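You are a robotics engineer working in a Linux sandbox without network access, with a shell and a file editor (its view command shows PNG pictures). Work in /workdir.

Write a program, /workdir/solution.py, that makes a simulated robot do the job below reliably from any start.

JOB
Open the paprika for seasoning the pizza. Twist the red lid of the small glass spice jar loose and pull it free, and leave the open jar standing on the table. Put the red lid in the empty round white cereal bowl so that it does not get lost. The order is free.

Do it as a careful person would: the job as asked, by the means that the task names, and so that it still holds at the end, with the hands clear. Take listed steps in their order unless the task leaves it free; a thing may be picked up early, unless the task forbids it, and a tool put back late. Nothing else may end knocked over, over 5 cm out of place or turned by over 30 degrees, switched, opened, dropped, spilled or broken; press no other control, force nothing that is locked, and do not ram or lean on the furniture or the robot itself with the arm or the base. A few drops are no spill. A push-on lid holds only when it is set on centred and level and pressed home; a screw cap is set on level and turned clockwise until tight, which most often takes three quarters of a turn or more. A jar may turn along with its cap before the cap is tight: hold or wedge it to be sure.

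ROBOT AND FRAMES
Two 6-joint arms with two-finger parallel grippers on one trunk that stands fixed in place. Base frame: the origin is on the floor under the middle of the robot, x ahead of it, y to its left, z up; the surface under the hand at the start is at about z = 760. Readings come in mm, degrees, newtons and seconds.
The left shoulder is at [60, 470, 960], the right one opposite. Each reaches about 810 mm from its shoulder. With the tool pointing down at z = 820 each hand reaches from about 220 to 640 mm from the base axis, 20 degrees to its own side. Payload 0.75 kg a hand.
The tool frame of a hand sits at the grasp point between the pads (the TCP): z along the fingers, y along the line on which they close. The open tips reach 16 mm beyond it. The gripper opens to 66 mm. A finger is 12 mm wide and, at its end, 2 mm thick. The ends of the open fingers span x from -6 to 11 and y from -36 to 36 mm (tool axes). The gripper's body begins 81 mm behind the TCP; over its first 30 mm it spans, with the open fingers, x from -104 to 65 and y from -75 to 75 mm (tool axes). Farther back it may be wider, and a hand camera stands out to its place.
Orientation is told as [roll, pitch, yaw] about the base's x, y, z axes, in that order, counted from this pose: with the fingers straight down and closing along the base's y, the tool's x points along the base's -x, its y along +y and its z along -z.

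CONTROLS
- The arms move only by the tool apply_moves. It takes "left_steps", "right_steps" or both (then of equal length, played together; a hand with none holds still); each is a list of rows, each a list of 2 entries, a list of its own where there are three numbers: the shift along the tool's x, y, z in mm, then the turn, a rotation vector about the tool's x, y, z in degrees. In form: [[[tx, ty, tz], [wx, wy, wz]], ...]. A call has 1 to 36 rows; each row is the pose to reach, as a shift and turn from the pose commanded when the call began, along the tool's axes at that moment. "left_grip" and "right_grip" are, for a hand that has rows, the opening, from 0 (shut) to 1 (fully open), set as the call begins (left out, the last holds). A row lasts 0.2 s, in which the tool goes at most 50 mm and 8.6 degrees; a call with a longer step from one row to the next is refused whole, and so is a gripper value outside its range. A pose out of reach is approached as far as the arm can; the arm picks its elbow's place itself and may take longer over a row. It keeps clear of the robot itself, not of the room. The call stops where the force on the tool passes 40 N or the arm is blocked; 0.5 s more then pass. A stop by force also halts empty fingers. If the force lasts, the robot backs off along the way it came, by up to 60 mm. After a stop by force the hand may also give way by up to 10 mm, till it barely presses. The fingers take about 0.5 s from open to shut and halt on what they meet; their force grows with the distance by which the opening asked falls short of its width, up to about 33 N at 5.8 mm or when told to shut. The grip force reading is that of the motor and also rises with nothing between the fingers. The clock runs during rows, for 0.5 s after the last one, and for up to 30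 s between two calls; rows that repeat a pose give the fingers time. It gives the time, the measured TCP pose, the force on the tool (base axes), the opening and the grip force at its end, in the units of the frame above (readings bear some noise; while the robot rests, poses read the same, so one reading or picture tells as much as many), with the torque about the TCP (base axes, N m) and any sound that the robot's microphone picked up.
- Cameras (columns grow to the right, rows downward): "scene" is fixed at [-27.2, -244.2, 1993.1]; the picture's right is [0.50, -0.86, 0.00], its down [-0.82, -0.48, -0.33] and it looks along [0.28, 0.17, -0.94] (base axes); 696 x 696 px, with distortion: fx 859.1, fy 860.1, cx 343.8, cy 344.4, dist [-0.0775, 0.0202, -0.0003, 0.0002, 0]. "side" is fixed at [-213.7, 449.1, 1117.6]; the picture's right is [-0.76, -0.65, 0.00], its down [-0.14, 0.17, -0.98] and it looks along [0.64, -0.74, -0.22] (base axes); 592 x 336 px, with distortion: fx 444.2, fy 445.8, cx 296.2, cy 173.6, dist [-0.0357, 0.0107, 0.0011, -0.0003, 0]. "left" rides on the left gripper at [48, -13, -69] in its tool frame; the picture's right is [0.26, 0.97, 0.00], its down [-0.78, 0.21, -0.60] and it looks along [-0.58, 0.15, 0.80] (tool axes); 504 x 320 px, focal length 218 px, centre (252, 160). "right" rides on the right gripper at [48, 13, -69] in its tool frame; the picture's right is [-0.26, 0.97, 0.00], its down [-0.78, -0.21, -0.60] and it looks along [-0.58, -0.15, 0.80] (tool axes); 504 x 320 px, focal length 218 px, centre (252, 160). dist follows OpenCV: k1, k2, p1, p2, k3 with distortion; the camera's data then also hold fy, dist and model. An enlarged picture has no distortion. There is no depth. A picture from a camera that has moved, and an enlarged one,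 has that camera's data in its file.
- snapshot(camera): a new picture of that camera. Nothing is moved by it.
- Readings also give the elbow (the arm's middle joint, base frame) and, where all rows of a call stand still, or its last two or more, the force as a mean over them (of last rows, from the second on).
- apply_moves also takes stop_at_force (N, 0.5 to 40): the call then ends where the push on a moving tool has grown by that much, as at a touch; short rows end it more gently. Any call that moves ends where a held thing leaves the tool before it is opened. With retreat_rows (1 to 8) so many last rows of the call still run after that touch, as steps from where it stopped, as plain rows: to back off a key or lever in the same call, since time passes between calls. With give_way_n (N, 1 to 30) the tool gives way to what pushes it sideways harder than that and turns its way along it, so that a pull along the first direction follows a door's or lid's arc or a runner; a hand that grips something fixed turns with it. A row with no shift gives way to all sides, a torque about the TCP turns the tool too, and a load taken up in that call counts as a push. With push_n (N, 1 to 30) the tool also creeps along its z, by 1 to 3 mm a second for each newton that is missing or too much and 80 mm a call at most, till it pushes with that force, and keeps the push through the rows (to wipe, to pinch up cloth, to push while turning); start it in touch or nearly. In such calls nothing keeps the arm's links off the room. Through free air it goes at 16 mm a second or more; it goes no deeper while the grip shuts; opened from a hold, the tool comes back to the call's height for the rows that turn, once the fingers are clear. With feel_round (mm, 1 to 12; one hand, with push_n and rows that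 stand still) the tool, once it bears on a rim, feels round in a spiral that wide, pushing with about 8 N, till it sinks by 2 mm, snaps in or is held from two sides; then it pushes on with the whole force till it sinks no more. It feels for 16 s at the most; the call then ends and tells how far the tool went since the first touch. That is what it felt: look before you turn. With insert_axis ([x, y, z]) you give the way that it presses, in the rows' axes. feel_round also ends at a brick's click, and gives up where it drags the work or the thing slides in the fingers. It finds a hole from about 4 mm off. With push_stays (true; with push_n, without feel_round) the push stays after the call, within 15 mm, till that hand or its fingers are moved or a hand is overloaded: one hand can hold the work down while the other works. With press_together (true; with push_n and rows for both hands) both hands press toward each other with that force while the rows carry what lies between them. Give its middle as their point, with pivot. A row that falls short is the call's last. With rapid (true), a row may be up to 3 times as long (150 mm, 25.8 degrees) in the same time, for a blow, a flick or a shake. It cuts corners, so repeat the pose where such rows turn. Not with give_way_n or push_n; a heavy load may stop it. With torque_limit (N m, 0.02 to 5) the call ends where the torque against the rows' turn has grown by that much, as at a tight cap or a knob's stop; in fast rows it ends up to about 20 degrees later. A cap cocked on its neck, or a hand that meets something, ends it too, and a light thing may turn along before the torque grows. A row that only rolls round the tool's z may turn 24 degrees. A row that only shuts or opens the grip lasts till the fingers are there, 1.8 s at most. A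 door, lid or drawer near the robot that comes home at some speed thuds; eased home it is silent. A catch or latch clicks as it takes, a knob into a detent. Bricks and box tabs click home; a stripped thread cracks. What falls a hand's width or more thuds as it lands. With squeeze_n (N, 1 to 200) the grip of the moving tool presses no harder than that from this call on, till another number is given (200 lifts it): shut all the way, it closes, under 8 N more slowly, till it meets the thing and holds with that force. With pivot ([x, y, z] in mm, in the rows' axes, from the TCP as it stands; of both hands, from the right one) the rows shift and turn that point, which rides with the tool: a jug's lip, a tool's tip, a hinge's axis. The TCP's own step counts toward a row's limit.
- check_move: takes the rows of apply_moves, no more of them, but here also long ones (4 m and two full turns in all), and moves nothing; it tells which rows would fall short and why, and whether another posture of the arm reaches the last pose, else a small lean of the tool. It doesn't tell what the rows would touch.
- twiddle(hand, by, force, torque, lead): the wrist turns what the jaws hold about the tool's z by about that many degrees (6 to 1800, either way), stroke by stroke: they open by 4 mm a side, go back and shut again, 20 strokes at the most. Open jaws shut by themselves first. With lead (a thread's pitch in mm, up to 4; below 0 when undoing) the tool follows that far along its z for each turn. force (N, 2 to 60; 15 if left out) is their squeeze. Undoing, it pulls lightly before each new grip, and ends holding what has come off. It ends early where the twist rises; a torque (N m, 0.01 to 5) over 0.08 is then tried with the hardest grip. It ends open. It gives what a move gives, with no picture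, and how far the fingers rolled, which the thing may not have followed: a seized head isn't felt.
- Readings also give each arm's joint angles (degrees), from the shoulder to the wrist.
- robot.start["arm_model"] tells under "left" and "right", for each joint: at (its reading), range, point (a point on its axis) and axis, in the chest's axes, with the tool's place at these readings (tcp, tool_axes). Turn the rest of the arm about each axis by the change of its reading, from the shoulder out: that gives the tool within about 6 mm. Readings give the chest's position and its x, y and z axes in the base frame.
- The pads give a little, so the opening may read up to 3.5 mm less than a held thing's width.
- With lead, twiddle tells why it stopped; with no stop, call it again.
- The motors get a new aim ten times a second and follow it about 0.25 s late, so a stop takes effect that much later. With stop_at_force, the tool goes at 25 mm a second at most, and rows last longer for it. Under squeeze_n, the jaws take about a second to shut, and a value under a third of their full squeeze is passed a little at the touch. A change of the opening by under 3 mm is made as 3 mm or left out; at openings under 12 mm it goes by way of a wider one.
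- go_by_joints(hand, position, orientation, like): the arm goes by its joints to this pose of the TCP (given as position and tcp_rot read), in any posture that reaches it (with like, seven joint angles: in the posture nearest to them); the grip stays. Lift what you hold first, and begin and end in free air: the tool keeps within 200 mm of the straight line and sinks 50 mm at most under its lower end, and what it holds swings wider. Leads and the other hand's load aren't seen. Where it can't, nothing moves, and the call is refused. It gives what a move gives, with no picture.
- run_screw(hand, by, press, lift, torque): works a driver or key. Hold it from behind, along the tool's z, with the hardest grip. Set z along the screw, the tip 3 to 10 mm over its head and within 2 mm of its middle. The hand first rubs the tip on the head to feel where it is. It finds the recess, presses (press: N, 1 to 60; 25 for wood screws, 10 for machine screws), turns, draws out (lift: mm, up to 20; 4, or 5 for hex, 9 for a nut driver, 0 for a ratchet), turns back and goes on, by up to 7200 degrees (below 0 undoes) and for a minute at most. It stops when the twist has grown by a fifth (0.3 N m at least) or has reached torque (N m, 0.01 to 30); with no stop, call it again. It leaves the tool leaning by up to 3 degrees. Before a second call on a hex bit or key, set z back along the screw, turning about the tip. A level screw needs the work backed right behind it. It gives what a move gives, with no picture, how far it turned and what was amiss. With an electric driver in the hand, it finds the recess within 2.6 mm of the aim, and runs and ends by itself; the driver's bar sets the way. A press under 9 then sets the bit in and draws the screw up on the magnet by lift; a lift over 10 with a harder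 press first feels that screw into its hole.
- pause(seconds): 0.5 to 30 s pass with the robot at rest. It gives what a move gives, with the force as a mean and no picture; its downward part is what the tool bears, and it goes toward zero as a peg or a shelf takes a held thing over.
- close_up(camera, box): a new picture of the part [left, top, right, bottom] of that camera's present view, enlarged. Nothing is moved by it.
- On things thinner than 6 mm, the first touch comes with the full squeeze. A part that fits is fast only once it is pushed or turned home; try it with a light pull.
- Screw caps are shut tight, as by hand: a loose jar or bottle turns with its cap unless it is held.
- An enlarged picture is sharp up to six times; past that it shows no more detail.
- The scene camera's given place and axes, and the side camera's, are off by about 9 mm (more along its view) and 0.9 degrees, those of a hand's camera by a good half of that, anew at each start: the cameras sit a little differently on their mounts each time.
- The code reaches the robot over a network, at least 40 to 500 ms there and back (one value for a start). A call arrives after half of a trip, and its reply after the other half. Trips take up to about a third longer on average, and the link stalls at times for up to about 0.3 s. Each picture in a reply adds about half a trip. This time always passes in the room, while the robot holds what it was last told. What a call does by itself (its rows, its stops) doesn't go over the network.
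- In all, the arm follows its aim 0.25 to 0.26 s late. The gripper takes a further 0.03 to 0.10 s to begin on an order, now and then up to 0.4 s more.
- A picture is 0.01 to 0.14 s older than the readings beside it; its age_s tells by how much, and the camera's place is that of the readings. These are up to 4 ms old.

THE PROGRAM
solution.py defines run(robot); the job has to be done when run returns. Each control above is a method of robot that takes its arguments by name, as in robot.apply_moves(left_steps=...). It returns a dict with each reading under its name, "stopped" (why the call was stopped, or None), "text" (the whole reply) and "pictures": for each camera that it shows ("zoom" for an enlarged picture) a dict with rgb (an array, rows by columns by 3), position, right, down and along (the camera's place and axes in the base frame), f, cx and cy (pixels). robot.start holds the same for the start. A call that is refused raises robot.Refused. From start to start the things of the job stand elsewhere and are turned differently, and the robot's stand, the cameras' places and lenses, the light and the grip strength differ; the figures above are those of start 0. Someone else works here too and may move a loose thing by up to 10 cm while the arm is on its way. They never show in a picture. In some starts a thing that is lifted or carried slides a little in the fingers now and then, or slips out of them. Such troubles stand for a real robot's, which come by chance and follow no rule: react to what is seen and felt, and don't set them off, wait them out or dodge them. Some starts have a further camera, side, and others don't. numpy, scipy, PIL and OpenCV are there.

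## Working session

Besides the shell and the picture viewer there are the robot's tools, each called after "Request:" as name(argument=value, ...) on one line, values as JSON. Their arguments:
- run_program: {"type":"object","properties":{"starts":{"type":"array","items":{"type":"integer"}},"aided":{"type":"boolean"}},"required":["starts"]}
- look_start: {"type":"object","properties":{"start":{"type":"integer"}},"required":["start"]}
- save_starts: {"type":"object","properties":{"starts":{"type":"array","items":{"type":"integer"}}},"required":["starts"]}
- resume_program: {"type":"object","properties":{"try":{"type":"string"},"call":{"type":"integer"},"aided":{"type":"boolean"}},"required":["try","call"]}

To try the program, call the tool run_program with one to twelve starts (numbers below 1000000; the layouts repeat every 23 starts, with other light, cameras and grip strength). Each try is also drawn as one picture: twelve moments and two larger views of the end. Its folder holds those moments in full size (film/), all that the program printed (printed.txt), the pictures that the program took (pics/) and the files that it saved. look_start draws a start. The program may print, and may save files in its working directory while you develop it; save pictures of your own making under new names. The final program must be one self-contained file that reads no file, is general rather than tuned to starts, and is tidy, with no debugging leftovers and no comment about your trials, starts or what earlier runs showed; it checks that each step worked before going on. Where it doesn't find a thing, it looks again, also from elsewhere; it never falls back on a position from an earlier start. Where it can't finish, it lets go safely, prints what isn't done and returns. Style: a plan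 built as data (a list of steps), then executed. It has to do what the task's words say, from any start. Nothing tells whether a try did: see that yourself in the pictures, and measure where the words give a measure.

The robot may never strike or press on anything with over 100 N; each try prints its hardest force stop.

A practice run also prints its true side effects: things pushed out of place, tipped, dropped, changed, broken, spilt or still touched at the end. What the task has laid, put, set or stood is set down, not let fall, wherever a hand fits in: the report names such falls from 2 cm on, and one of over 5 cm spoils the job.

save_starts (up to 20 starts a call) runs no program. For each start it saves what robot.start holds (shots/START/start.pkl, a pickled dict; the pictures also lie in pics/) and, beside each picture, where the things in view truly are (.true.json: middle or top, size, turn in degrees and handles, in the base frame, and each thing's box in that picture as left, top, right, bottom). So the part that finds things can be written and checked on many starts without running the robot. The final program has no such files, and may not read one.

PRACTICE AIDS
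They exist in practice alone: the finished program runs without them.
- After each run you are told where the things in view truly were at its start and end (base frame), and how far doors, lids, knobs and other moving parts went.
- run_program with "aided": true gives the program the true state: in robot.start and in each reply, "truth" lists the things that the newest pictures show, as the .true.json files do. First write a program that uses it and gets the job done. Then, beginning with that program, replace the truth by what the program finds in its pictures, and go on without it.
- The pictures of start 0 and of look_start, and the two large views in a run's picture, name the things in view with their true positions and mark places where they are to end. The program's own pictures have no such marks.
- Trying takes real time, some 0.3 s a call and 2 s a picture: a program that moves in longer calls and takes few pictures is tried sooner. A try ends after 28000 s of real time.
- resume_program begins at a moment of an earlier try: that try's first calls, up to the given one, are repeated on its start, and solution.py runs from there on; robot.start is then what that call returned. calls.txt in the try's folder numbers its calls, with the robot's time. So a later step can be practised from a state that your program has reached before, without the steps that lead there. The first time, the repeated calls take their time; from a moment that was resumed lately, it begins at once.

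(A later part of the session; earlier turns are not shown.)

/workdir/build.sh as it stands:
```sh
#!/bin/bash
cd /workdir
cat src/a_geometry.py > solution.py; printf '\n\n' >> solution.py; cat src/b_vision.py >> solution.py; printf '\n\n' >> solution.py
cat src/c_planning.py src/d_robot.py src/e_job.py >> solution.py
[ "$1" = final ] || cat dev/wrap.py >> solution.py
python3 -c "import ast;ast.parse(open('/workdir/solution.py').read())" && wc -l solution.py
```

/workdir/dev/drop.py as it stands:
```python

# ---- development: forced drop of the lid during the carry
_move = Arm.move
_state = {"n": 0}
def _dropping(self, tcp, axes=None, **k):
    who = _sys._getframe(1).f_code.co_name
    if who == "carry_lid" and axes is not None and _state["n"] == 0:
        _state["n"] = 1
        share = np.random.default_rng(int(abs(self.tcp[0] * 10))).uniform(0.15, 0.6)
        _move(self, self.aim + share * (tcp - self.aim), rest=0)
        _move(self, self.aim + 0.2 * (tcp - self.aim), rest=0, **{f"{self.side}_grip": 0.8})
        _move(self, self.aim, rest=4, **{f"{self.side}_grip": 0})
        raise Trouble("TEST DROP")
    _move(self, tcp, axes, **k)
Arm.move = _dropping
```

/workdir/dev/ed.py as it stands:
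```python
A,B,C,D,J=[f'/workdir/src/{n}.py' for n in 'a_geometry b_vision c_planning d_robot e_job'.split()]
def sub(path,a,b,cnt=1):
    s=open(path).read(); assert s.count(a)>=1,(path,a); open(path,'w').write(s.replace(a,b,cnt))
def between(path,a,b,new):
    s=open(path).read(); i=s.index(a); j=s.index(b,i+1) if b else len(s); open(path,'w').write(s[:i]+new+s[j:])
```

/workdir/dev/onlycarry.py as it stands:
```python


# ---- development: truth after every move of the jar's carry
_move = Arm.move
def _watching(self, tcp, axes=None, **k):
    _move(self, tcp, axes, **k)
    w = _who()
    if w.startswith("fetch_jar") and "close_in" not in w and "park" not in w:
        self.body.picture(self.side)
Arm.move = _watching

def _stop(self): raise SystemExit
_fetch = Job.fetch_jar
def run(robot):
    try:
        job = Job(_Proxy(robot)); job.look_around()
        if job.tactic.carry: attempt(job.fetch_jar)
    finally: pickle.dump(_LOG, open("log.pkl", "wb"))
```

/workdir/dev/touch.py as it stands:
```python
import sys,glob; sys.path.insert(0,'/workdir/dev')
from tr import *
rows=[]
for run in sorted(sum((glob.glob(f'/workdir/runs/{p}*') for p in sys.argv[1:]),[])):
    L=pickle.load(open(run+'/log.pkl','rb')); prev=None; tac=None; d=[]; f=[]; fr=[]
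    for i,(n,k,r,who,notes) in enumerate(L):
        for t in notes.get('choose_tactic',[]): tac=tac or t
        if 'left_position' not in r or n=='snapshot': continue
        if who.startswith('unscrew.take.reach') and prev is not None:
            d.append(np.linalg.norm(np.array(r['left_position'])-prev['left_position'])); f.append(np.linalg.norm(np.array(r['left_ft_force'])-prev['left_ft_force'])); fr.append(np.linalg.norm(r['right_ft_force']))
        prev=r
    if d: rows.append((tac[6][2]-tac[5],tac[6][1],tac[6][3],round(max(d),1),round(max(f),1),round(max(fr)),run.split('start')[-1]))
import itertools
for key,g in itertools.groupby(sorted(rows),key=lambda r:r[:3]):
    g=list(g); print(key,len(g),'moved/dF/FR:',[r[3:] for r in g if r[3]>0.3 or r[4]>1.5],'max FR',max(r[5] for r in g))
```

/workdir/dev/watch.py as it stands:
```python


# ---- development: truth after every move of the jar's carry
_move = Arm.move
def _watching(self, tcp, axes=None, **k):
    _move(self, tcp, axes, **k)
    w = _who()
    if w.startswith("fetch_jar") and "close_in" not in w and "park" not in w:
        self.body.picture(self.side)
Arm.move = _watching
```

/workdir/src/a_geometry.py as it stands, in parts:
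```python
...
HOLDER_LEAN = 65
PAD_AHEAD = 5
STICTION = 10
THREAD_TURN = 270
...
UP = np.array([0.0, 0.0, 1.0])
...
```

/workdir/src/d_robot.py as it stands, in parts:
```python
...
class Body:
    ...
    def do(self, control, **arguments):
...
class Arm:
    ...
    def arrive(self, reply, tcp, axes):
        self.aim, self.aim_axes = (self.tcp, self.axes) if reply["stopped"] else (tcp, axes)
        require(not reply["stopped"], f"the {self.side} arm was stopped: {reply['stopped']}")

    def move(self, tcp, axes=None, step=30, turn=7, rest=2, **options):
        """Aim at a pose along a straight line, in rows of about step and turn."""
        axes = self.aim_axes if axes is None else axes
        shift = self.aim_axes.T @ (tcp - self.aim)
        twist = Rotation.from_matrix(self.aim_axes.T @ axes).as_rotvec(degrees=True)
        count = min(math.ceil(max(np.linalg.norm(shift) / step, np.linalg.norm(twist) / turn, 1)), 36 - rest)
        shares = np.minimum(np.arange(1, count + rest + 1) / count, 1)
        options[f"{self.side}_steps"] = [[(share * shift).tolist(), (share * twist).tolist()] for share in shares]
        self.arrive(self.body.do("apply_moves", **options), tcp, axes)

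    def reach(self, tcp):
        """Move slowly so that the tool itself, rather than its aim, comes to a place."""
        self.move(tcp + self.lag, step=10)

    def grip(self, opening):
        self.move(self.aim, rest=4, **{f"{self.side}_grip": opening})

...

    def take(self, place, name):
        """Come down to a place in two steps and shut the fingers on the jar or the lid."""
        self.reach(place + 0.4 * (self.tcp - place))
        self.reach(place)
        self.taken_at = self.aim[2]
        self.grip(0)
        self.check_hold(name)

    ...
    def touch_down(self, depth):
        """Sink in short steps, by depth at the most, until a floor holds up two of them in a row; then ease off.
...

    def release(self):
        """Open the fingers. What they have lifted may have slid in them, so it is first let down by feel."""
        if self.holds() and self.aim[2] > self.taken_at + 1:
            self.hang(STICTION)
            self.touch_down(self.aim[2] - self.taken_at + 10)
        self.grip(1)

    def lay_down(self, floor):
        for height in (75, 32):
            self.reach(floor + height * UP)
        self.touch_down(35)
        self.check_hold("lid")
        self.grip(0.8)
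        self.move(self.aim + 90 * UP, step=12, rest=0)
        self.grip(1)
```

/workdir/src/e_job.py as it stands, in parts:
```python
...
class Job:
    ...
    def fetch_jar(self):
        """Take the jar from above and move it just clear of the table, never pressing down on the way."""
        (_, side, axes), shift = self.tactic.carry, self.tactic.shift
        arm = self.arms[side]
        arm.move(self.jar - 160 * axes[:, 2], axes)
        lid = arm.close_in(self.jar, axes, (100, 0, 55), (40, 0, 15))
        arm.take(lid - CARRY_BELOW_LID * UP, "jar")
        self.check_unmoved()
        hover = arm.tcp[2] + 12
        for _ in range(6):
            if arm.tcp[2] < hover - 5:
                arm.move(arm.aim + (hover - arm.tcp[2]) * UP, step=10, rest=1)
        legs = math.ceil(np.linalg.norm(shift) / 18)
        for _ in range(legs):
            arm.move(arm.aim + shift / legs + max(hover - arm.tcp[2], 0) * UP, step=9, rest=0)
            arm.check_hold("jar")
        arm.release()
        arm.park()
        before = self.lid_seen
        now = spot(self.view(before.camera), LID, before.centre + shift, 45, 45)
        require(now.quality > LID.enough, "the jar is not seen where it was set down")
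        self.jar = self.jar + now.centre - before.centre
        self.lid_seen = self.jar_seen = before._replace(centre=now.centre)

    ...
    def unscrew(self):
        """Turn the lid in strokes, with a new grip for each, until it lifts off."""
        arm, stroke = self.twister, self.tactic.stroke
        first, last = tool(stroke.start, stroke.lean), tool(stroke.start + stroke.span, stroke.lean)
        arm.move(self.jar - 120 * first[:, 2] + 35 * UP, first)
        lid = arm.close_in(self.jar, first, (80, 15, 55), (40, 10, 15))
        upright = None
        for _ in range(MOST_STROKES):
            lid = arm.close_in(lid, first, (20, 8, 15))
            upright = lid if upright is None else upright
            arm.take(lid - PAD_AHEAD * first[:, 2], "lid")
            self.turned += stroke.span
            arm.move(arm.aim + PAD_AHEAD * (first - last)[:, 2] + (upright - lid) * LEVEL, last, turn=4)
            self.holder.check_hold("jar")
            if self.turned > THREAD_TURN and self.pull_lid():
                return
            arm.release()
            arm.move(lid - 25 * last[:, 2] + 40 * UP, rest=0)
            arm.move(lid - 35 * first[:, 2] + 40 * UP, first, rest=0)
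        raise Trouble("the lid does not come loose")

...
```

```bash
cd /workdir && python3 - <<'EOF'
exec(open('/workdir/dev/ed.py').read())
sub(A,'PAD_AHEAD = 5\n','TWIST_ABOVE_LID = 3\nPAD_AHEAD = 5\nAJAR = 0.8\n')
sub(D,'turn=7, rest=2, **options):','turn=7, rest=2, opening=None):')
sub(D,'''        options[f"{self.side}_steps"] = [[(share * shift).tolist(), (share * twist).tolist()] for share in shares]
        self.arrive(self.body.do("apply_moves", **options), tcp, axes)
''','''        order = {f"{self.side}_steps": [[(share * shift).tolist(), (share * twist).tolist()] for share in shares]}
        if opening is not None:
            order[f"{self.side}_grip"] = opening
        self.arrive(self.body.do("apply_moves", **order), tcp, axes)
''')
sub(D,'def reach(self, tcp):','def reach(self, tcp, opening=None):')
sub(D,'self.move(tcp + self.lag, step=10)','self.move(tcp + self.lag, step=10, opening=opening)')
sub(D,'self.move(self.aim, rest=4, **{f"{self.side}_grip": opening})','self.move(self.aim, rest=4, opening=opening)')
sub(D,'''    def take(self, place, name):
        """Come down to a place in two steps and shut the fingers on the jar or the lid."""
        self.reach(place + 0.4 * (self.tcp - place))
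        self.reach(place)
''','''    def take(self, place, name, opening=None):
        """Come down to a place in two steps, the last with this opening, and shut the fingers on the thing."""
        self.reach(place + 0.4 * (self.tcp - place))
        self.reach(place, opening)
''')
sub(D,'def release(self):','def release(self, opening=1):')
sub(D,'''            self.touch_down(self.aim[2] - self.taken_at + 10)
        self.grip(1)
''','''            self.touch_down(self.aim[2] - self.taken_at + 10)
        self.grip(opening)
''')
sub(D,'self.grip(0.8)','self.grip(AJAR)')
sub(J,'''        """Turn the lid in strokes, with a new grip for each, until it lifts off."""
''','''        """Turn the lid in strokes, with a new grip for each, until it lifts off.

        Beside the lid the fingers are only ajar, to keep them clear of those that hold the jar.
        """
''')
sub(J,'arm.take(lid - PAD_AHEAD * first[:, 2], "lid")','arm.take(lid + TWIST_ABOVE_LID * UP - PAD_AHEAD * first[:, 2], "lid", AJAR)')
sub(J,'''            arm.release()
            arm.move(lid - 25 * last[:, 2] + 40 * UP, rest=0)
            arm.move(lid - 35 * first[:, 2] + 40 * UP, first, rest=0)
''','''            arm.release(AJAR)
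            arm.move(lid - 25 * last[:, 2] + 40 * UP, rest=0)
            arm.move(lid - 35 * first[:, 2] + 40 * UP, first, rest=0, opening=1)
''')
EOF
grep -n "options\|_grip" src/* dev/drop.py dev/watch.py dev/onlycarry.py; ./build.sh; python3 -c "
for l in (0,6,11,22): print(l,[s for s in range(276,420) if s%23==l])"
```

```text
src/c_planning.py:48:    options = []
src/c_planning.py:54:        options.append(Grasp(crowding(room) + abs(swing) / 5 + abs(lean - 20) / 3, side, axes))
src/c_planning.py:55:    return min(options, key=lambda option: option.cost)
src/c_planning.py:67:    options = []
src/c_planning.py:80:        options += sorted(here, key=lambda tactic: tactic.cost)[:1]
src/c_planning.py:82:    for tactic in sorted(options, key=lambda tactic: tactic.cost):
src/d_robot.py:71:            order[f"{self.side}_grip"] = opening
dev/drop.py:11:        _move(self, self.aim + 0.2 * (tcp - self.aim), rest=0, **{f"{self.side}_grip": 0.8})
dev/drop.py:12:        _move(self, self.aim, rest=4, **{f"{self.side}_grip": 0})
1000 solution.py
0 [276, 299, 322, 345, 368, 391, 414]
6 [282, 305, 328, 351, 374, 397]
11 [287, 310, 333, 356, 379, 402]
22 [298, 321, 344, 367, 390, 413]
```

Request:
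run_program(starts=[276,282,287,298,299,305,310,321,279,293,277,278])

```text
start 276: the program ran to its end; ended at 205 s after 131 calls; force stops 0; side effects: none; picture: runs/028_start276/film.png
truly, at the start (base frame, mm): spice jar middle [364.0, 38.0, 810.0], turned -125.0 degrees; lid middle [364.0, 38.0, 854.0], turned -125.0 degrees; small bowl middle [334.0, -140.0, 794.0], turned 64.0 degrees; salt shaker middle [420.0, 270.0, 804.0], turned -90.0 degrees; mozzarella piece middle [599.0, 35.0, 790.0], turned -100.0 degrees; flowered plate middle [636.0, 217.0, 769.0], turned -90.0 degrees; square bowl middle [634.0, 15.0, 804.0], turned -90.0 degrees; mozzarella piece middle [621.0, -13.0, 801.0], turned -56.0 degrees; mozzarella piece middle [614.0, -42.0, 805.0], turned -89.0 degrees; basil sprig middle [676.0, 134.0, 794.0], turned -89.0 degrees; mozzarella piece middle [670.0, 7.0, 787.0], turned -174.0 degrees; mozzarella piece middle [638.0, -48.0, 798.0], turned -91.0 degrees; mozzarella piece middle [660.0, -20.0, 795.0], turned -106.0 degrees; mozzarella piece middle [683.0, 45.0, 773.0], turned -98.0 degrees; mozzarella piece middle [671.0, 16.0, 773.0], turned -90.0 degrees; mozzarella piece middle [696.0, 9.0, 784.0], turned -96.0 degrees
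truly, at the end (base frame, mm): spice jar middle [369.0, 41.0, 810.0], turned -116.0 degrees; lid middle [339.0, -140.0, 777.0], turned 99.0 degrees; small bowl middle [334.0, -141.0, 794.0], turned 63.0 degrees; salt shaker middle [420.0, 270.0, 804.0], turned -90.0 degrees; flowered plate middle [636.0, 217.0, 769.0], turned -90.0 degrees
Done: the open jar stands on the table and its lid lies in the bowl.

start 282: the program ran to its end; ended at 291 s after 187 calls; force stops 0; side effects: none; picture: runs/028_start282/film.png
truly, at the start (base frame, mm): spice jar middle [490.0, 134.0, 810.0], turned 88.0 degrees; lid middle [490.0, 134.0, 854.0], turned 88.0 degrees; small bowl middle [350.0, -36.0, 794.0], turned 20.0 degrees; salt shaker middle [420.0, 220.0, 804.0], turned -90.0 degrees; pastry brush middle [520.0, 530.0, 766.0], turned -85.0 degrees; mozzarella piece middle [582.0, -44.0, 794.0], turned -80.0 degrees; mozzarella piece middle [584.0, -69.0, 795.0], turned -87.0 degrees; mozzarella crumb middle [577.0, -20.0, 772.0], turned -82.0 degrees; wooden spoon middle [600.0, 500.0, 768.0], turned -94.0 degrees; flowered plate middle [636.0, 168.0, 769.0], turned -90.0 degrees; mozzarella piece middle [614.0, -92.0, 805.0], turned -89.0 degrees; mozzarella piece middle [597.0, -85.0, 784.0], turned -98.0 degrees; mozzarella piece middle [603.0, -42.0, 791.0], turned -92.0 degrees; mozzarella piece middle [597.0, -61.0, 778.0], turned -88.0 degrees; mozzarella piece middle [599.0, -14.0, 790.0], turned -100.0 degrees; mozzarella piece middle [621.0, -63.0, 801.0], turned -56.0 degrees
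truly, at the end (base frame, mm): spice jar middle [476.0, 36.0, 810.0], turned 93.0 degrees; lid middle [356.0, -33.0, 777.0], turned 4.0 degrees; small bowl middle [350.0, -37.0, 794.0], turned 20.0 degrees; salt shaker middle [420.0, 220.0, 804.0], turned -90.0 degrees; wooden spoon middle [600.0, 500.0, 768.0], turned -94.0 degrees
Done: the open jar stands on the table and its lid lies in the bowl.

start 287: the program ran to its end; ended at 256 s after 162 calls; force stops 0; side effects: none; picture: runs/028_start287/film.png
truly, at the start (base frame, mm): spice jar middle [458.0, 32.0, 810.0], turned 99.0 degrees; lid middle [458.0, 32.0, 854.0], turned 99.0 degrees; small bowl middle [322.0, -125.0, 794.0], turned -46.0 degrees; salt shaker middle [420.0, 270.0, 804.0], turned -90.0 degrees; mozzarella piece middle [582.0, 5.0, 794.0], turned -80.0 degrees; mozzarella crumb middle [577.0, 30.0, 772.0], turned -82.0 degrees; mozzarella piece middle [599.0, 35.0, 790.0], turned -100.0 degrees; mozzarella piece middle [584.0, -19.0, 795.0], turned -87.0 degrees; mozzarella piece middle [603.0, 8.0, 791.0], turned -92.0 degrees; mozzarella piece middle [597.0, -11.0, 778.0], turned -88.0 degrees; mozzarella piece middle [621.0, -13.0, 801.0], turned -56.0 degrees; mozzarella piece middle [613.0, 15.0, 778.0], turned -104.0 degrees; square bowl middle [634.0, 15.0, 804.0], turned -90.0 degrees; mozzarella piece middle [597.0, -35.0, 784.0], turned -98.0 degrees; mozzarella piece middle [614.0, -42.0, 805.0], turned -89.0 degrees; mozzarella crumb middle [639.0, 76.0, 773.0], turned -75.0 degrees
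truly, at the end (base frame, mm): spice jar middle [432.0, 4.0, 810.0], turned 100.0 degrees; lid middle [322.0, -120.0, 777.0], turned -27.0 degrees; small bowl middle [321.0, -126.0, 794.0], turned -46.0 degrees; salt shaker middle [420.0, 270.0, 804.0], turned -90.0 degrees; flowered plate middle [636.0, 217.0, 769.0], turned -90.0 degrees; pizza pan middle [390.0, -730.0, 769.0], turned -90.0 degrees
Done: the open jar stands on the table and its lid lies in the bowl.

start 298: the program ran to its end; ended at 563 s after 385 calls; force stops 0; side effects: none; picture: runs/028_start298/film.png
truly, at the start (base frame, mm): spice jar middle [487.0, 172.0, 810.0], turned -149.0 degrees; lid middle [487.0, 172.0, 854.0], turned -149.0 degrees; small bowl middle [353.0, -31.0, 794.0], turned -132.0 degrees; salt shaker middle [420.0, 220.0, 804.0], turned -90.0 degrees; mozzarella piece middle [582.0, -45.0, 794.0], turned -80.0 degrees; mozzarella piece middle [584.0, -69.0, 795.0], turned -87.0 degrees; mozzarella piece middle [614.0, -92.0, 805.0], turned -89.0 degrees; mozzarella piece middle [597.0, -85.0, 784.0], turned -98.0 degrees; mozzarella piece middle [603.0, -42.0, 791.0], turned -92.0 degrees; mozzarella piece middle [599.0, -15.0, 790.0], turned -100.0 degrees; mozzarella piece middle [621.0, -63.0, 801.0], turned -56.0 degrees; mozzarella piece middle [597.0, -61.0, 778.0], turned -88.0 degrees; mozzarella piece middle [613.0, -35.0, 778.0], turned -104.0 degrees; square bowl middle [634.0, -35.0, 804.0], turned -90.0 degrees
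truly, at the end (base frame, mm): spice jar middle [339.0, 112.0, 810.0], turned -136.0 degrees; lid middle [294.0, 143.0, 779.0], turned -62.0 degrees; small bowl middle [321.0, -117.0, 794.0], turned -130.0 degrees; salt shaker middle [420.0, 220.0, 804.0], turned -90.0 degrees; pastry brush middle [520.0, 530.0, 766.0], turned -85.0 degrees; wooden spoon middle [600.0, 500.0, 768.0], turned -94.0 degrees
truly, parts that move: oven power switch turns from 0 (shut) to 90 (open) degrees: 0 at the start, 0 to 0 on the way, 0 at the end
Trouble: the lid is not seen where it was.
Trouble: the lid is not seen lying there.
Trouble: the lid is nowhere to be seen.
Trouble: the lid is not seen lying there.
Trouble: the lid is nowhere to be seen.
Trouble: the lid is not seen lying there.
Trouble: the lid is nowhere to be seen.
Trouble: the lid is not seen lying there.
Trouble: the lid is nowhere to be seen.
Trouble: the lid is not seen lying there.
Trouble: the lid is nowhere to be seen.
Not done: twist the lid loose and pull it free; carry the lid over to the bowl; let go of the jar; lay the lid in the bowl; check that the lid lies in the bowl; check that the open jar stands.

start 299: the program ran to its end; ended at 199 s after 132 calls; force stops 0; side effects: none; picture: runs/028_start299/film.png
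truly, at the start (base frame, mm): spice jar middle [364.0, 38.0, 810.0], turned -125.0 degrees; lid middle [364.0, 38.0, 854.0], turned -125.0 degrees; small bowl middle [334.0, -140.0, 794.0], turned 64.0 degrees; salt shaker middle [420.0, 270.0, 804.0], turned -90.0 degrees; mozzarella piece middle [582.0, 6.0, 794.0], turned -80.0 degrees; mozzarella piece middle [584.0, -19.0, 795.0], turned -87.0 degrees; mozzarella piece middle [599.0, 36.0, 790.0], turned -100.0 degrees; mozzarella piece middle [603.0, 8.0, 791.0], turned -92.0 degrees; mozzarella piece middle [597.0, -11.0, 778.0], turned -88.0 degrees; mozzarella piece middle [621.0, -13.0, 801.0], turned -56.0 degrees; mozzarella piece middle [613.0, 15.0, 778.0], turned -104.0 degrees; mozzarella piece middle [597.0, -35.0, 784.0], turned -98.0 degrees; mozzarella piece middle [614.0, -42.0, 805.0], turned -89.0 degrees; square bowl middle [634.0, 15.0, 804.0], turned -90.0 degrees; mozzarella piece middle [628.0, -13.0, 786.0], turned -84.0 degrees; flowered plate middle [636.0, 218.0, 769.0], turned -90.0 degrees
truly, at the end (base frame, mm): spice jar middle [368.0, 36.0, 810.0], turned -126.0 degrees; lid middle [340.0, -142.0, 777.0], turned 103.0 degrees; small bowl middle [335.0, -142.0, 794.0], turned 63.0 degrees; salt shaker middle [420.0, 270.0, 804.0], turned -90.0 degrees; flowered plate middle [636.0, 218.0, 769.0], turned -90.0 degrees
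Done: the open jar stands on the table and its lid lies in the bowl.

start 305: the program ran to its end; ended at 238 s after 174 calls; force stops 0; side effects: none; picture: runs/028_start305/film.png
truly, at the start (base frame, mm): spice jar middle [490.0, 134.0, 810.0], turned 88.0 degrees; lid middle [490.0, 134.0, 854.0], turned 88.0 degrees; small bowl middle [350.0, -36.0, 794.0], turned 20.0 degrees; salt shaker middle [420.0, 220.0, 804.0], turned -90.0 degrees; mozzarella piece middle [582.0, -44.0, 794.0], turned -80.0 degrees; mozzarella piece middle [584.0, -69.0, 795.0], turned -87.0 degrees; mozzarella crumb middle [577.0, -20.0, 772.0], turned -82.0 degrees; mozzarella piece middle [614.0, -92.0, 805.0], turned -89.0 degrees; mozzarella piece middle [597.0, -85.0, 784.0], turned -98.0 degrees; mozzarella piece middle [603.0, -42.0, 791.0], turned -92.0 degrees; mozzarella piece middle [597.0, -61.0, 778.0], turned -88.0 degrees; mozzarella piece middle [621.0, -63.0, 801.0], turned -56.0 degrees; mozzarella piece middle [599.0, -14.0, 790.0], turned -100.0 degrees; mozzarella piece middle [613.0, -35.0, 778.0], turned -104.0 degrees; mozzarella piece middle [625.0, -89.0, 785.0], turned -95.0 degrees; square bowl middle [634.0, -35.0, 804.0], turned -90.0 degrees
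truly, at the end (base frame, mm): spice jar middle [298.0, 113.0, 810.0], turned 93.0 degrees; lid middle [351.0, -35.0, 777.0], turned -24.0 degrees; small bowl middle [349.0, -37.0, 794.0], turned 20.0 degrees; salt shaker middle [420.0, 220.0, 804.0], turned -90.0 degrees; pastry brush middle [520.0, 530.0, 766.0], turned -85.0 degrees; wooden spoon middle [600.0, 500.0, 768.0], turned -94.0 degrees
Done: the open jar stands on the table and its lid lies in the bowl.

start 310: the program ran to its end; ended at 256 s after 161 calls; force stops 0; side effects: none; picture: runs/028_start310/film.png
truly, at the start (base frame, mm): spice jar middle [458.0, 32.0, 810.0], turned 99.0 degrees; lid middle [458.0, 32.0, 854.0], turned 99.0 degrees; small bowl middle [322.0, -125.0, 794.0], turned -46.0 degrees; salt shaker middle [420.0, 270.0, 804.0], turned -90.0 degrees; mozzarella piece middle [584.0, -19.0, 795.0], turned -87.0 degrees; mozzarella piece middle [582.0, 6.0, 794.0], turned -80.0 degrees; mozzarella piece middle [614.0, -42.0, 805.0], turned -89.0 degrees; mozzarella piece middle [597.0, -35.0, 784.0], turned -98.0 degrees; mozzarella piece middle [599.0, 36.0, 790.0], turned -100.0 degrees; mozzarella piece middle [621.0, -13.0, 801.0], turned -56.0 degrees; mozzarella piece middle [597.0, -11.0, 778.0], turned -88.0 degrees; mozzarella piece middle [603.0, 8.0, 791.0], turned -92.0 degrees; mozzarella piece middle [638.0, -48.0, 798.0], turned -91.0 degrees; mozzarella piece middle [625.0, -39.0, 785.0], turned -95.0 degrees; mozzarella piece middle [613.0, 15.0, 778.0], turned -104.0 degrees; square bowl middle [634.0, 15.0, 804.0], turned -90.0 degrees
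truly, at the end (base frame, mm): spice jar middle [430.0, 5.0, 810.0], turned 100.0 degrees; lid middle [324.0, -122.0, 777.0], turned -25.0 degrees; small bowl middle [323.0, -126.0, 794.0], turned -46.0 degrees; salt shaker middle [420.0, 270.0, 804.0], turned -90.0 degrees; pastry brush middle [520.0, 580.0, 766.0], turned -85.0 degrees; wooden spoon middle [600.0, 550.0, 768.0], turned -94.0 degrees; flowered plate middle [636.0, 218.0, 769.0], turned -90.0 degrees; pizza pan middle [390.0, -730.0, 769.0], turned -90.0 degrees
Done: the open jar stands on the table and its lid lies in the bowl.

start 321: the program ran to its end; ended at 432 s after 311 calls; force stops 1, the hardest at 40 N; side effects: none; picture: runs/028_start321/film.png
truly, at the start (base frame, mm): spice jar middle [487.0, 172.0, 810.0], turned -149.0 degrees; lid middle [487.0, 172.0, 854.0], turned -149.0 degrees; small bowl middle [353.0, -31.0, 794.0], turned -132.0 degrees; salt shaker middle [420.0, 220.0, 804.0], turned -90.0 degrees; mozzarella piece middle [584.0, -69.0, 795.0], turned -87.0 degrees; mozzarella piece middle [582.0, -44.0, 794.0], turned -80.0 degrees; mozzarella piece middle [614.0, -92.0, 805.0], turned -89.0 degrees; mozzarella crumb middle [577.0, -20.0, 772.0], turned -82.0 degrees; mozzarella piece middle [597.0, -85.0, 784.0], turned -98.0 degrees; mozzarella piece middle [603.0, -42.0, 791.0], turned -92.0 degrees; mozzarella piece middle [621.0, -63.0, 801.0], turned -56.0 degrees; mozzarella piece middle [597.0, -61.0, 778.0], turned -88.0 degrees; mozzarella piece middle [599.0, -14.0, 790.0], turned -100.0 degrees; mozzarella piece middle [613.0, -35.0, 778.0], turned -104.0 degrees; mozzarella piece middle [625.0, -89.0, 785.0], turned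 -95.0 degrees; mozzarella piece middle [638.0, -98.0, 798.0], turned -91.0 degrees
truly, at the end (base frame, mm): spice jar middle [453.0, 37.0, 810.0], turned -147.0 degrees; lid middle [357.0, -31.0, 777.0], turned 125.0 degrees; small bowl middle [354.0, -30.0, 794.0], turned -132.0 degrees; salt shaker middle [420.0, 220.0, 804.0], turned -90.0 degrees; wooden spoon middle [600.0, 500.0, 768.0], turned -94.0 degrees
Trouble: the right arm was stopped: stopped in row 2 (right hand): the force on the tool passed its limit at 40 N (the readings are from after the stop); the commanded pose is now the measured one.
Trouble: the lid is not seen lying there.
Done: the open jar stands on the table and its lid lies in the bowl.

start 279: the program ran to its end; ended at 237 s after 169 calls; force stops 0; side effects: none; picture: runs/028_start279/film.png
truly, at the start (base frame, mm): spice jar middle [499.0, 116.0, 810.0], turned 46.0 degrees; lid middle [499.0, 116.0, 854.0], turned 46.0 degrees; small bowl middle [408.0, -110.0, 794.0], turned -127.0 degrees; salt shaker middle [420.0, 170.0, 804.0], turned -90.0 degrees; mozzarella piece middle [582.0, -95.0, 794.0], turned -80.0 degrees; mozzarella piece middle [584.0, -119.0, 795.0], turned -87.0 degrees; mozzarella crumb middle [576.0, -70.0, 772.0], turned -82.0 degrees; mozzarella piece middle [599.0, -65.0, 790.0], turned -100.0 degrees; mozzarella piece middle [603.0, -92.0, 791.0], turned -92.0 degrees; mozzarella piece middle [614.0, -142.0, 805.0], turned -89.0 degrees; mozzarella piece middle [621.0, -113.0, 801.0], turned -56.0 degrees; mozzarella piece middle [597.0, -135.0, 784.0], turned -98.0 degrees; mozzarella piece middle [597.0, -111.0, 778.0], turned -88.0 degrees; mozzarella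 piece middle [613.0, -85.0, 778.0], turned -104.0 degrees; square bowl middle [634.0, -85.0, 804.0], turned -90.0 degrees; mozzarella piece middle [628.0, -113.0, 786.0], turned -84.0 degrees
truly, at the end (base frame, mm): spice jar middle [340.0, 55.0, 810.0], turned 47.0 degrees; lid middle [410.0, -108.0, 777.0], turned -93.0 degrees; small bowl middle [408.0, -110.0, 794.0], turned -127.0 degrees; salt shaker middle [420.0, 170.0, 804.0], turned -90.0 degrees; pastry brush middle [520.0, 480.0, 766.0], turned -85.0 degrees; wooden spoon middle [600.0, 450.0, 768.0], turned -94.0 degrees; mozzarella piece middle [584.0, -119.0, 795.0], turned -87.0 degrees; mozzarella piece middle [614.0, -142.0, 805.0], turned -89.0 degrees; mozzarella piece middle [597.0, -135.0, 784.0], turned -98.0 degrees
Done: the open jar stands on the table and its lid lies in the bowl.

start 293: the program ran to its end; ended at 227 s after 132 calls; force stops 0; side effects: none; picture: runs/028_start293/film.png
truly, at the start (base frame, mm): spice jar middle [488.0, -35.0, 810.0], turned 133.0 degrees; lid middle [488.0, -35.0, 854.0], turned 133.0 degrees; small bowl middle [352.0, -45.0, 794.0], turned 79.0 degrees; salt shaker middle [470.0, 270.0, 804.0], turned -90.0 degrees; mozzarella piece middle [634.0, -19.0, 795.0], turned -87.0 degrees; mozzarella piece middle [664.0, -42.0, 805.0], turned -89.0 degrees; sauce bowl middle [732.0, -203.0, 796.0], turned -90.0 degrees; mozzarella piece middle [647.0, -35.0, 784.0], turned -98.0 degrees; mozzarella piece middle [632.0, 6.0, 794.0], turned -80.0 degrees; mozzarella piece middle [688.0, -48.0, 798.0], turned -91.0 degrees; mozzarella crumb middle [627.0, 30.0, 772.0], turned -82.0 degrees; tablespoon middle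 [774.0, -184.0, 805.0], turned -129.0 degrees; mozzarella piece middle [671.0, -13.0, 801.0], turned -56.0 degrees; mozzarella piece middle [675.0, -39.0, 785.0], turned -95.0 degrees; mozzarella piece middle [647.0, -11.0, 778.0], turned -88.0 degrees; mozzarella piece middle [649.0, 36.0, 790.0], turned -100.0 degrees
truly, at the end (base frame, mm): spice jar middle [486.0, -39.0, 810.0], turned 134.0 degrees; lid middle [351.0, -42.0, 777.0], turned 31.0 degrees; small bowl middle [353.0, -44.0, 794.0], turned 79.0 degrees; salt shaker middle [470.0, 270.0, 804.0], turned -90.0 degrees
Done: the open jar stands on the table and its lid lies in the bowl.

start 277: the program ran to its end; ended at 219 s after 134 calls; force stops 0; side effects: none; picture: runs/028_start277/film.png
truly, at the start (base frame, mm): spice jar middle [338.0, 48.0, 810.0], turned -137.0 degrees; lid middle [338.0, 48.0, 854.0], turned -137.0 degrees; small bowl middle [388.0, -327.0, 794.0], turned 1.0 degrees; salt shaker middle [420.0, 170.0, 804.0], turned -90.0 degrees; mozzarella piece middle [582.0, -95.0, 794.0], turned -80.0 degrees; mozzarella crumb middle [576.0, -70.0, 772.0], turned -82.0 degrees; mozzarella piece middle [599.0, -65.0, 790.0], turned -100.0 degrees; flowered plate middle [636.0, 117.0, 769.0], turned -90.0 degrees; mozzarella piece middle [584.0, -119.0, 795.0], turned -87.0 degrees; mozzarella piece middle [603.0, -92.0, 791.0], turned -92.0 degrees; mozzarella crumb middle [639.0, -24.0, 773.0], turned -75.0 degrees; mozzarella piece middle [613.0, -85.0, 778.0], turned -104.0 degrees; mozzarella piece middle [597.0, -111.0, 778.0], turned -88.0 degrees; mozzarella piece middle [621.0, -113.0, 801.0], turned -56.0 degrees; square bowl middle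 [634.0, -85.0, 804.0], turned -90.0 degrees; mozzarella piece middle [614.0, -142.0, 805.0], turned -89.0 degrees
truly, at the end (base frame, mm): spice jar middle [339.0, 47.0, 810.0], turned -137.0 degrees; lid middle [387.0, -322.0, 777.0], turned 83.0 degrees; small bowl middle [386.0, -323.0, 794.0], turned 1.0 degrees; salt shaker middle [420.0, 170.0, 804.0], turned -90.0 degrees; pastry brush middle [520.0, 480.0, 766.0], turned -85.0 degrees; wooden spoon middle [600.0, 450.0, 768.0], turned -94.0 degrees; mozzarella piece middle [584.0, -119.0, 795.0], turned -87.0 degrees; mozzarella piece middle [614.0, -142.0, 805.0], turned -89.0 degrees; mozzarella piece middle [597.0, -135.0, 784.0], turned -98.0 degrees
Done: the open jar stands on the table and its lid lies in the bowl.

start 278: the program ran to its end; ended at 291 s after 165 calls; force stops 0; side effects: none; picture: runs/028_start278/film.png
truly, at the start (base frame, mm): spice jar middle [425.0, 87.0, 810.0], turned -69.0 degrees; lid middle [425.0, 87.0, 854.0], turned -69.0 degrees; small bowl middle [409.0, -172.0, 794.0], turned -172.0 degrees; salt shaker middle [470.0, 220.0, 804.0], turned -90.0 degrees; mozzarella piece middle [632.0, -44.0, 794.0], turned -80.0 degrees; mozzarella piece middle [634.0, -69.0, 795.0], turned -87.0 degrees; mozzarella crumb middle [627.0, -20.0, 772.0], turned -82.0 degrees
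truly, at the end (base frame, mm): spice jar middle [370.0, 47.0, 810.0], turned -57.0 degrees; lid middle [410.0, -170.0, 777.0], turned 141.0 degrees; small bowl middle [411.0, -173.0, 794.0], turned -172.0 degrees; salt shaker middle [470.0, 220.0, 804.0], turned -90.0 degrees; pastry brush middle [570.0, 530.0, 766.0], turned -85.0 degrees; wooden spoon middle [650.0, 500.0, 768.0], turned -94.0 degrees
Done: the open jar stands on the table and its lid lies in the bowl.
```

```bash
cd /workdir && python3 dev/sm.py 028; python3 dev/touch.py 028; cat dev/tr.py; cat dev/ev.py
```

```text
028_start276 [c11 sh(0,0) h-90 st(38, 60, 60) ] strokes 5 tilt 0 F 31 b:lay_l0.62
028_start277 [c3 sh(0,0) h-60 st(38, 60, 60) ] strokes 5 tilt 0 F 30 b:lay_l0.58
028_start278 [c39 sh(-60,-40) h-90 st(38, 60, 60) left] strokes 5 tilt 0 F 25 b:lay_l0.58
028_start279 [c162 sh(-160,-60) h-60 st(38, 60, 60) left] strokes 5 tilt 0 F 30 b:lay_l0.65
028_start282 [c230 sh(-20,-100) h-80 st(45, 40, 40) left] strokes 7 tilt 0 F 27 
028_start287 [c38 sh(-40,-20) h-90 st(38, 50, 60) left] strokes 5 tilt 0 F 29 b:lay_l0.62
028_start293 [c97 sh(0,0) h-90 st(38, 30, 60) ] strokes 5 tilt 0 F 24 b:lay_l0.65
028_start298 [c239 sh(-140,-60) h-70 st(45, 50, 50) left] strokes 6 tilt 0 F 22 l:unscr0.27
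028_start299 [c1 sh(0,0) h-80 st(38, 60, 60) ] strokes 5 tilt 0 F 34 b:lay_l0.65
028_start305 [c143 sh(-200,-20) h-90 st(38, 50, 60) left] strokes 5 tilt 0 F 27 b:lay_l0.58
028_start310 [c38 sh(-40,-20) h-90 st(38, 50, 60) left] strokes 5 tilt 0 F 29 b:lay_l0.62
028_start321 [c238 sh(-20,-140) h-80 st(45, 40, 40) left] STOP@153:unscrew:stopped in row 2 (right hand): the force on the to [c288 sh(0,20) h-80 st(45, 40, 40) left] strokes 10 tilt 0 F 26 b:lay_l0.46
(120, 38, 60) 3 moved/dF/FR: [(np.float64(0.1), np.float64(2.0), 20, '293'), (np.float64(0.1), np.float64(2.1), 19, '279'), (np.float64(0.1), np.float64(2.5), 19, '277')] max FR 20
(120, 45, 40) 2 moved/dF/FR: [(np.float64(0.1), np.float64(2.4), 22, '282'), (np.float64(0.3), np.float64(2.0), 17, '321')] max FR 22
(120, 45, 50) 1 moved/dF/FR: [] max FR 19
(140, 38, 60) 4 moved/dF/FR: [(np.float64(0.1), np.float64(2.0), 19, '310'), (np.float64(0.1), np.float64(2.3), 19, '287'), (np.float64(0.3), np.float64(2.2), 19, '299')] max FR 24
(150, 38, 60) 2 moved/dF/FR: [(np.float64(0.1), np.float64(1.8), 19, '276'), (np.float64(0.1), np.float64(2.1), 16, '278')] max FR 19
"""trace: tr.py run [from [to]]"""
import pickle,sys,glob,numpy as np
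from scipy.spatial.transform import Rotation
def v(a,p=0): return '('+','.join(f'{x:.{p}f}' for x in a)+')'
def load(run):
    if '/' not in run: run=sorted(glob.glob(f'/workdir/runs/*{run}' if '_' in run else f'/workdir/runs/*_start{run}'))[-1]
    return run,pickle.load(open(run+'/log.pkl','rb'))
def true(r):
    return {t['name']:t for t in r.get('truth') or []}
if __name__=='__main__':
    run,L=load(sys.argv[1]); a=int(sys.argv[2]) if len(sys.argv)>2 else 0; b=int(sys.argv[3]) if len(sys.argv)>3 else 9999
    print(run,len(L)); prev=''
    for i,(n,k,r,who,notes) in enumerate(L):
        if not a<=i<=b: continue
        out=''
        for side,p,R in notes.get('aim',[]):
            t=np.array(r[side+'_position']); out+=f"{side[0]} {v(t)} e{v(t-p)} F{v(r[side+'_ft_force'])} g{r[side+'_finger_gap']:.1f}"
            if r['stopped']: out+=' STOP '+str(r['stopped'])
        if r.get('sound'): out+=' SOUND '+str(r['sound'])
        for f in notes.get('fit_shape',[]): out+=f' {f[0]} {v(f[3])} q{f[4]:.2f}'
        for f in notes.get('spot',[]): out+=f' spot {f[0]} {v(f[1])} q{f[2]:.2f}'
        for f in notes.get('fit_mount',[]): out+=f' mount q{f[0]:.2f}'
        if n in('snapshot','start'):
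            T=true(r); s=' '.join(f"{m[-4:]}{v(T[m]['centre'])}y{T[m]['yaw']:.0f}t{T[m]['tilt']}" for m in('spice jar','lid') if m in T)
            if s!=prev: out+=' T:'+s
            prev=s
        if out: print(i,who,out)
"""trace with truth changes on every call: ev.py run from to"""
import sys; sys.path.insert(0,'/workdir/dev')
from tr import *
run,L=load(sys.argv[1]); a=sys.argv[2]; n=int(sys.argv[3])
a=int(a) if a.isdigit() else [i for i,l in enumerate(L) if l[3].startswith(a)][0]
prev={}
for i,(nm,k,r,who,notes) in enumerate(L):
    out=''
    for side,p,R in notes.get('aim',[]):
        t=np.array(r[side+'_position']); z=R[:,2]; out+=f"{side[0]} {v(t)} e{v(t-p)} h{np.degrees(np.arctan2(z[1],z[0])):.0f} l{np.degrees(np.arccos(-z[2])):.0f} g{r[side+'_finger_gap']:.0f}"+(' STOP' if r['stopped'] else '')
    for f in notes.get('fit_shape',[]): out+=f' {f[0]} {v(f[3])} q{f[4]:.2f}'
    for f in notes.get('spot',[]): out+=f' {k.get("camera")} spot {f[0]} {v(f[1])} q{f[2]:.2f}'
    for m,t in true(r).items():
        if m in('spice jar','lid','small bowl'):
            s=f"{m[-3:]}{v(t['centre'])}t{t['tilt']}"
            if prev.get(m)!=s or i==a: out+=' '+s
            prev[m]=s
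    if a<=i<a+n and out: print(i,who.replace('._dropping',''),out)
```

View /workdir/runs/028_start298/film.png

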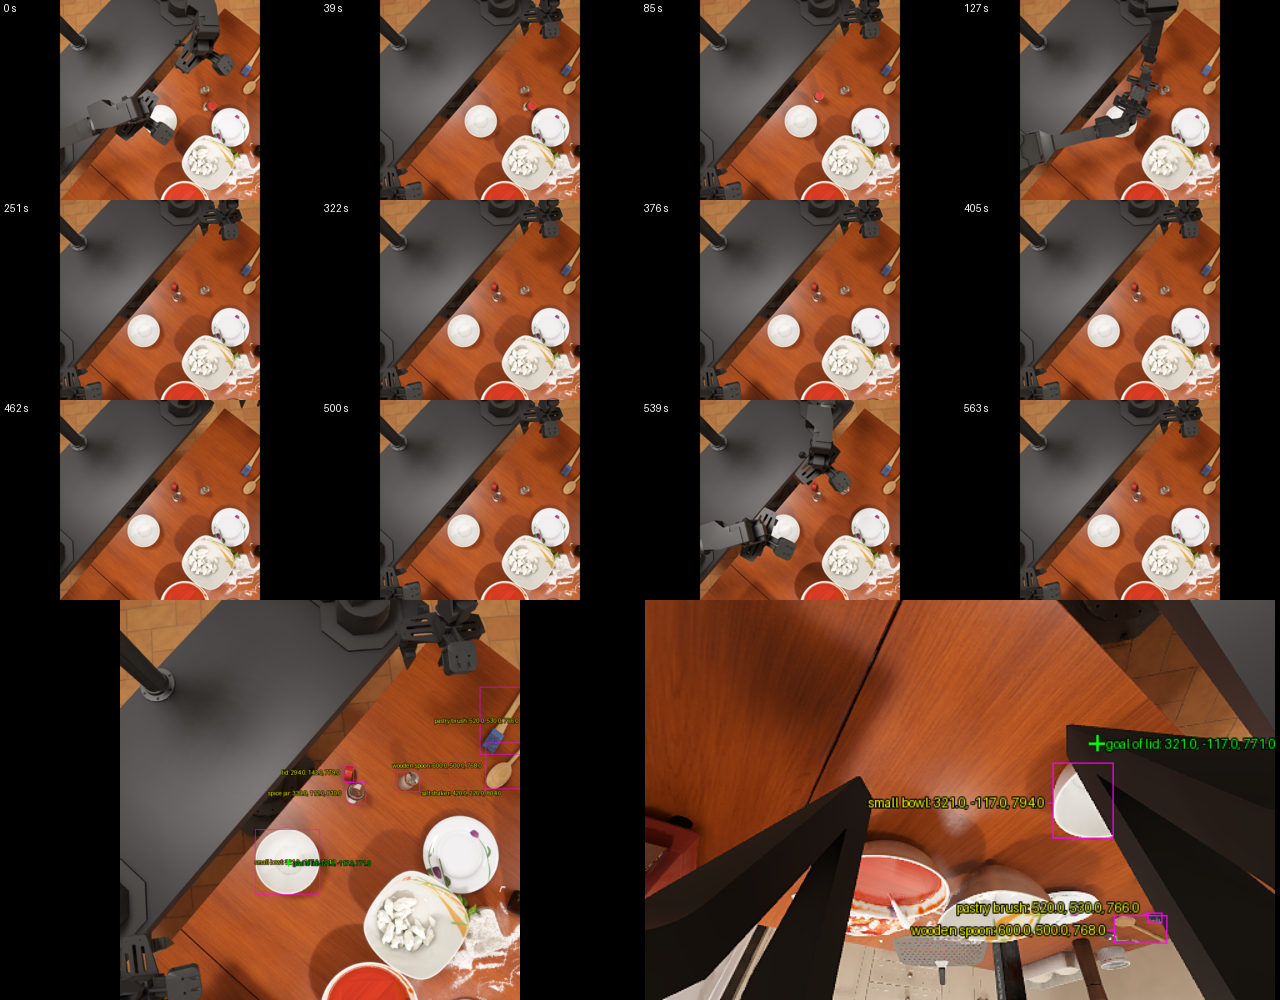

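```bash
cd /workdir && python3 dev/ev.py 028_start298 unscrew 100 | cut -c1-150 | head -90
```

```text
74 unscrew r (292,45,978) e(1,-4,4) h50 l45 g66
75 unscrew.close_in r (308,68,929) e(-1,-3,3) h50 l45 g66
77 unscrew.close_in.sight.look  lid (335,115,858) q0.92
78 unscrew.close_in r (318,92,901) e(1,-2,4) h50 l45 g66
80 unscrew.close_in.sight.look  lid (336,113,856) q0.98
81 unscrew.close_in r (326,102,882) e(-1,-1,4) h50 l45 g66
83 unscrew.close_in.sight.look  lid (337,113,856) q0.92
84 unscrew.take.reach r (331,107,871) e(-1,-1,5) h50 l45 g66
85 unscrew.take.reach r (336,110,863) e(-1,-1,5) h50 l45 g53
86 unscrew.take.grip r (338,110,863) e(1,-0,5) h50 l45 g38
87 unscrew r (344,109,868) e(5,-0,9) h100 l45 g38
88 unscrew.release.grip r (341,109,863) e(2,-1,5) h100 l45 g53
89 unscrew r (341,96,898) e(0,1,-16) h100 l45 g53
90 unscrew r (321,90,904) e(-1,-3,-17) h50 l45 g66
91 unscrew.close_in r (327,99,883) e(-1,-2,4) h50 l45 g66
93 unscrew.close_in.sight.look  lid (336,114,857) q0.88
94 unscrew.take.reach r (331,107,871) e(-1,-2,5) h50 l45 g66
95 unscrew.take.reach r (334,112,866) e(-1,-0,7) h50 l45 g53
96 unscrew.take.grip r (335,112,866) e(1,-1,7) h50 l45 g38
97 unscrew r (345,111,871) e(6,0,12) h100 l45 g38
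98 unscrew.release.grip r (340,111,864) e(1,-0,5) h100 l45 g53
99 unscrew r (339,97,899) e(0,1,-16) h100 l45 g53
100 unscrew r (320,92,906) e(-0,-3,-16) h50 l45 g66
101 unscrew.close_in r (326,100,883) e(-1,-2,4) h50 l45 g66
103 unscrew.close_in.sight.look  lid (335,113,857) q0.94
104 unscrew.take.reach r (330,108,872) e(-1,-1,4) h50 l45 g66
105 unscrew.take.reach r (333,110,865) e(-1,-2,5) h50 l45 g53
106 unscrew.take.grip r (335,111,865) e(1,-1,6) h50 l45 g38
107 unscrew r (345,110,871) e(6,-0,12) h100 l45 g38
108 unscrew.release.grip r (341,111,867) e(2,0,7) h100 l45 g53
109 unscrew r (339,96,899) e(0,0,-16) h100 l45 g53
110 unscrew r (319,92,907) e(-0,-3,-15) h50 l45 g66
111 unscrew.close_in r (325,101,884) e(-1,-1,4) h50 l45 g66
113 unscrew.close_in.sight.look  lid (335,114,858) q0.92
114 unscrew.take.reach r (330,108,873) e(-1,-1,5) h50 l45 g66
115 unscrew.take.reach r (333,110,865) e(-1,-1,6) h50 l45 g53
116 unscrew.take.grip r (334,111,865) e(0,-0,6) h50 l45 g39
117 unscrew r (345,110,871) e(6,0,12) h100 l45 g38
118 unscrew.release.grip r (341,110,865) e(2,0,6) h100 l45 g52
119 unscrew r (339,97,899) e(1,1,-16) h100 l45 g52
120 unscrew r (318,92,908) e(-1,-3,-15) h50 l45 g66
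121 unscrew.close_in r (325,102,885) e(-1,-1,5) h50 l45 g66
123 unscrew.close_in.sight.look  lid (335,114,858) q0.96
124 unscrew.take.reach r (329,107,873) e(-1,-1,5) h50 l45 g66
125 unscrew.take.reach r (332,112,866) e(-1,-0,6) h50 l45 g53
126 unscrew.take.grip r (334,112,866) e(1,-0,6) h50 l45 g38
127 unscrew r (344,110,872) e(5,0,12) h100 l45 g38
128 unscrew.release.grip r (342,110,867) e(3,0,7) h100 l45 g53
129 unscrew r (338,97,899) e(1,1,-17) h100 l45 g53
130 unscrew r (318,93,909) e(-1,-2,-14) h50 l45 g66
131 unscrew.close_in r (325,101,885) e(-1,-2,5) h50 l45 g66
133 unscrew.close_in.sight.look  lid (334,114,859) q0.92
134 unscrew.take.reach r (329,108,874) e(-1,-1,5) h50 l45 g66
135 unscrew.take.reach r (332,110,866) e(-1,-1,5) h50 l45 g53
136 unscrew.take.grip r (334,111,866) e(0,-1,5) h50 l45 g38
137 unscrew r (345,110,872) e(6,0,11) h100 l45 g38
138 unscrew.pull_lid r (342,108,872) e(3,-1,-8) h100 l45 g38
139 unscrew.pull_lid r (341,107,873) e(2,-3,-20) h100 l45 g38
140 unscrew.pull_lid r (341,106,878) e(2,-4,-27) h100 l45 g38
141 unscrew.pull_lid r (340,105,879) e(1,-5,-37) h100 l45 g37
142 unscrew.pull_lid r (340,107,910) e(1,-2,-21) h100 l45 g37
143 unscrew.pull_lid r (342,114,886) e(3,5,25) h100 l45 g37
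144 unscrew.release.grip r (341,112,869) e(2,2,9) h100 l45 g53
145 unscrew r (336,98,901) e(-1,1,-16) h100 l45 g53
146 unscrew r (318,93,909) e(-0,-2,-15) h50 l45 g66
147 unscrew.close_in r (324,102,886) e(-1,-1,4) h50 l45 g66
149 unscrew.close_in.sight.look  lid (317,111,868) q0.27
150 unscrew.close_in.sight r (306,79,900) e(1,0,-14) h50 l45 g66
152 unscrew.close_in.sight.look  lid (338,151,842) q0.42
153 let_go.release.grip r (305,78,900) e(1,-0,-13) h50 l45 g66
154 let_go.park.withdraw r (305,77,944) e(-0,-2,-19) h50 l45 g66
155 let_go.park.withdraw r (304,77,947) e(-0,-1,-18) h50 l45 g66
156 let_go.park.travel r (291,-369,1010) e(1,1,-0) h45 l10 g66
157 let_go.release.grip l (335,96,795) e(-2,3,-9) h-70 l65 g66
158 let_go.park.withdraw l (336,95,839) e(-1,2,-15) h-70 l65 g66
159 let_go.park.withdraw l (311,158,954) e(-2,-2,-11) h-70 l65 g66
160 let_go.park.travel.by_joints l (289,371,1001) e(-1,1,-9) h-45 l10 g66
161 look_around.search.find.view  scene spot bowl (318,-111,828) q1.00
162 look_around.check_lid r (287,-155,989) e(-1,-2,4) h54 l3 g66
164 look_around.check_lid.sight.look  bowl (318,-103,832) q0.98
166 look_around.check_lid.sight_lying.look  right spot lid (282,-139,781) q0.00
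167 look_around.survey.search.park.park.travel r (291,-369,1010) e(1,1,-0) h45 l10 g66
168 look_around.survey.search.find.view  scene spot lid (291,135,854) q0.54
169 look_around.survey.search.find.view  side spot lid (717,-135,854) q0.71
170 look_around.survey.search.park.park.travel l (290,132,1065) e(-0,2,-5) h-10 l5 g66
171 look_around.survey.search.park.park.travel r (288,-132,1074) e(-2,-2,4) h10 l5 g66
172 look_around.survey.search.find.view  scene spot lid (291,135,854) q0.54
173 look_around.survey.search.find.view  side spot lid (720,-135,854) q0.72
```

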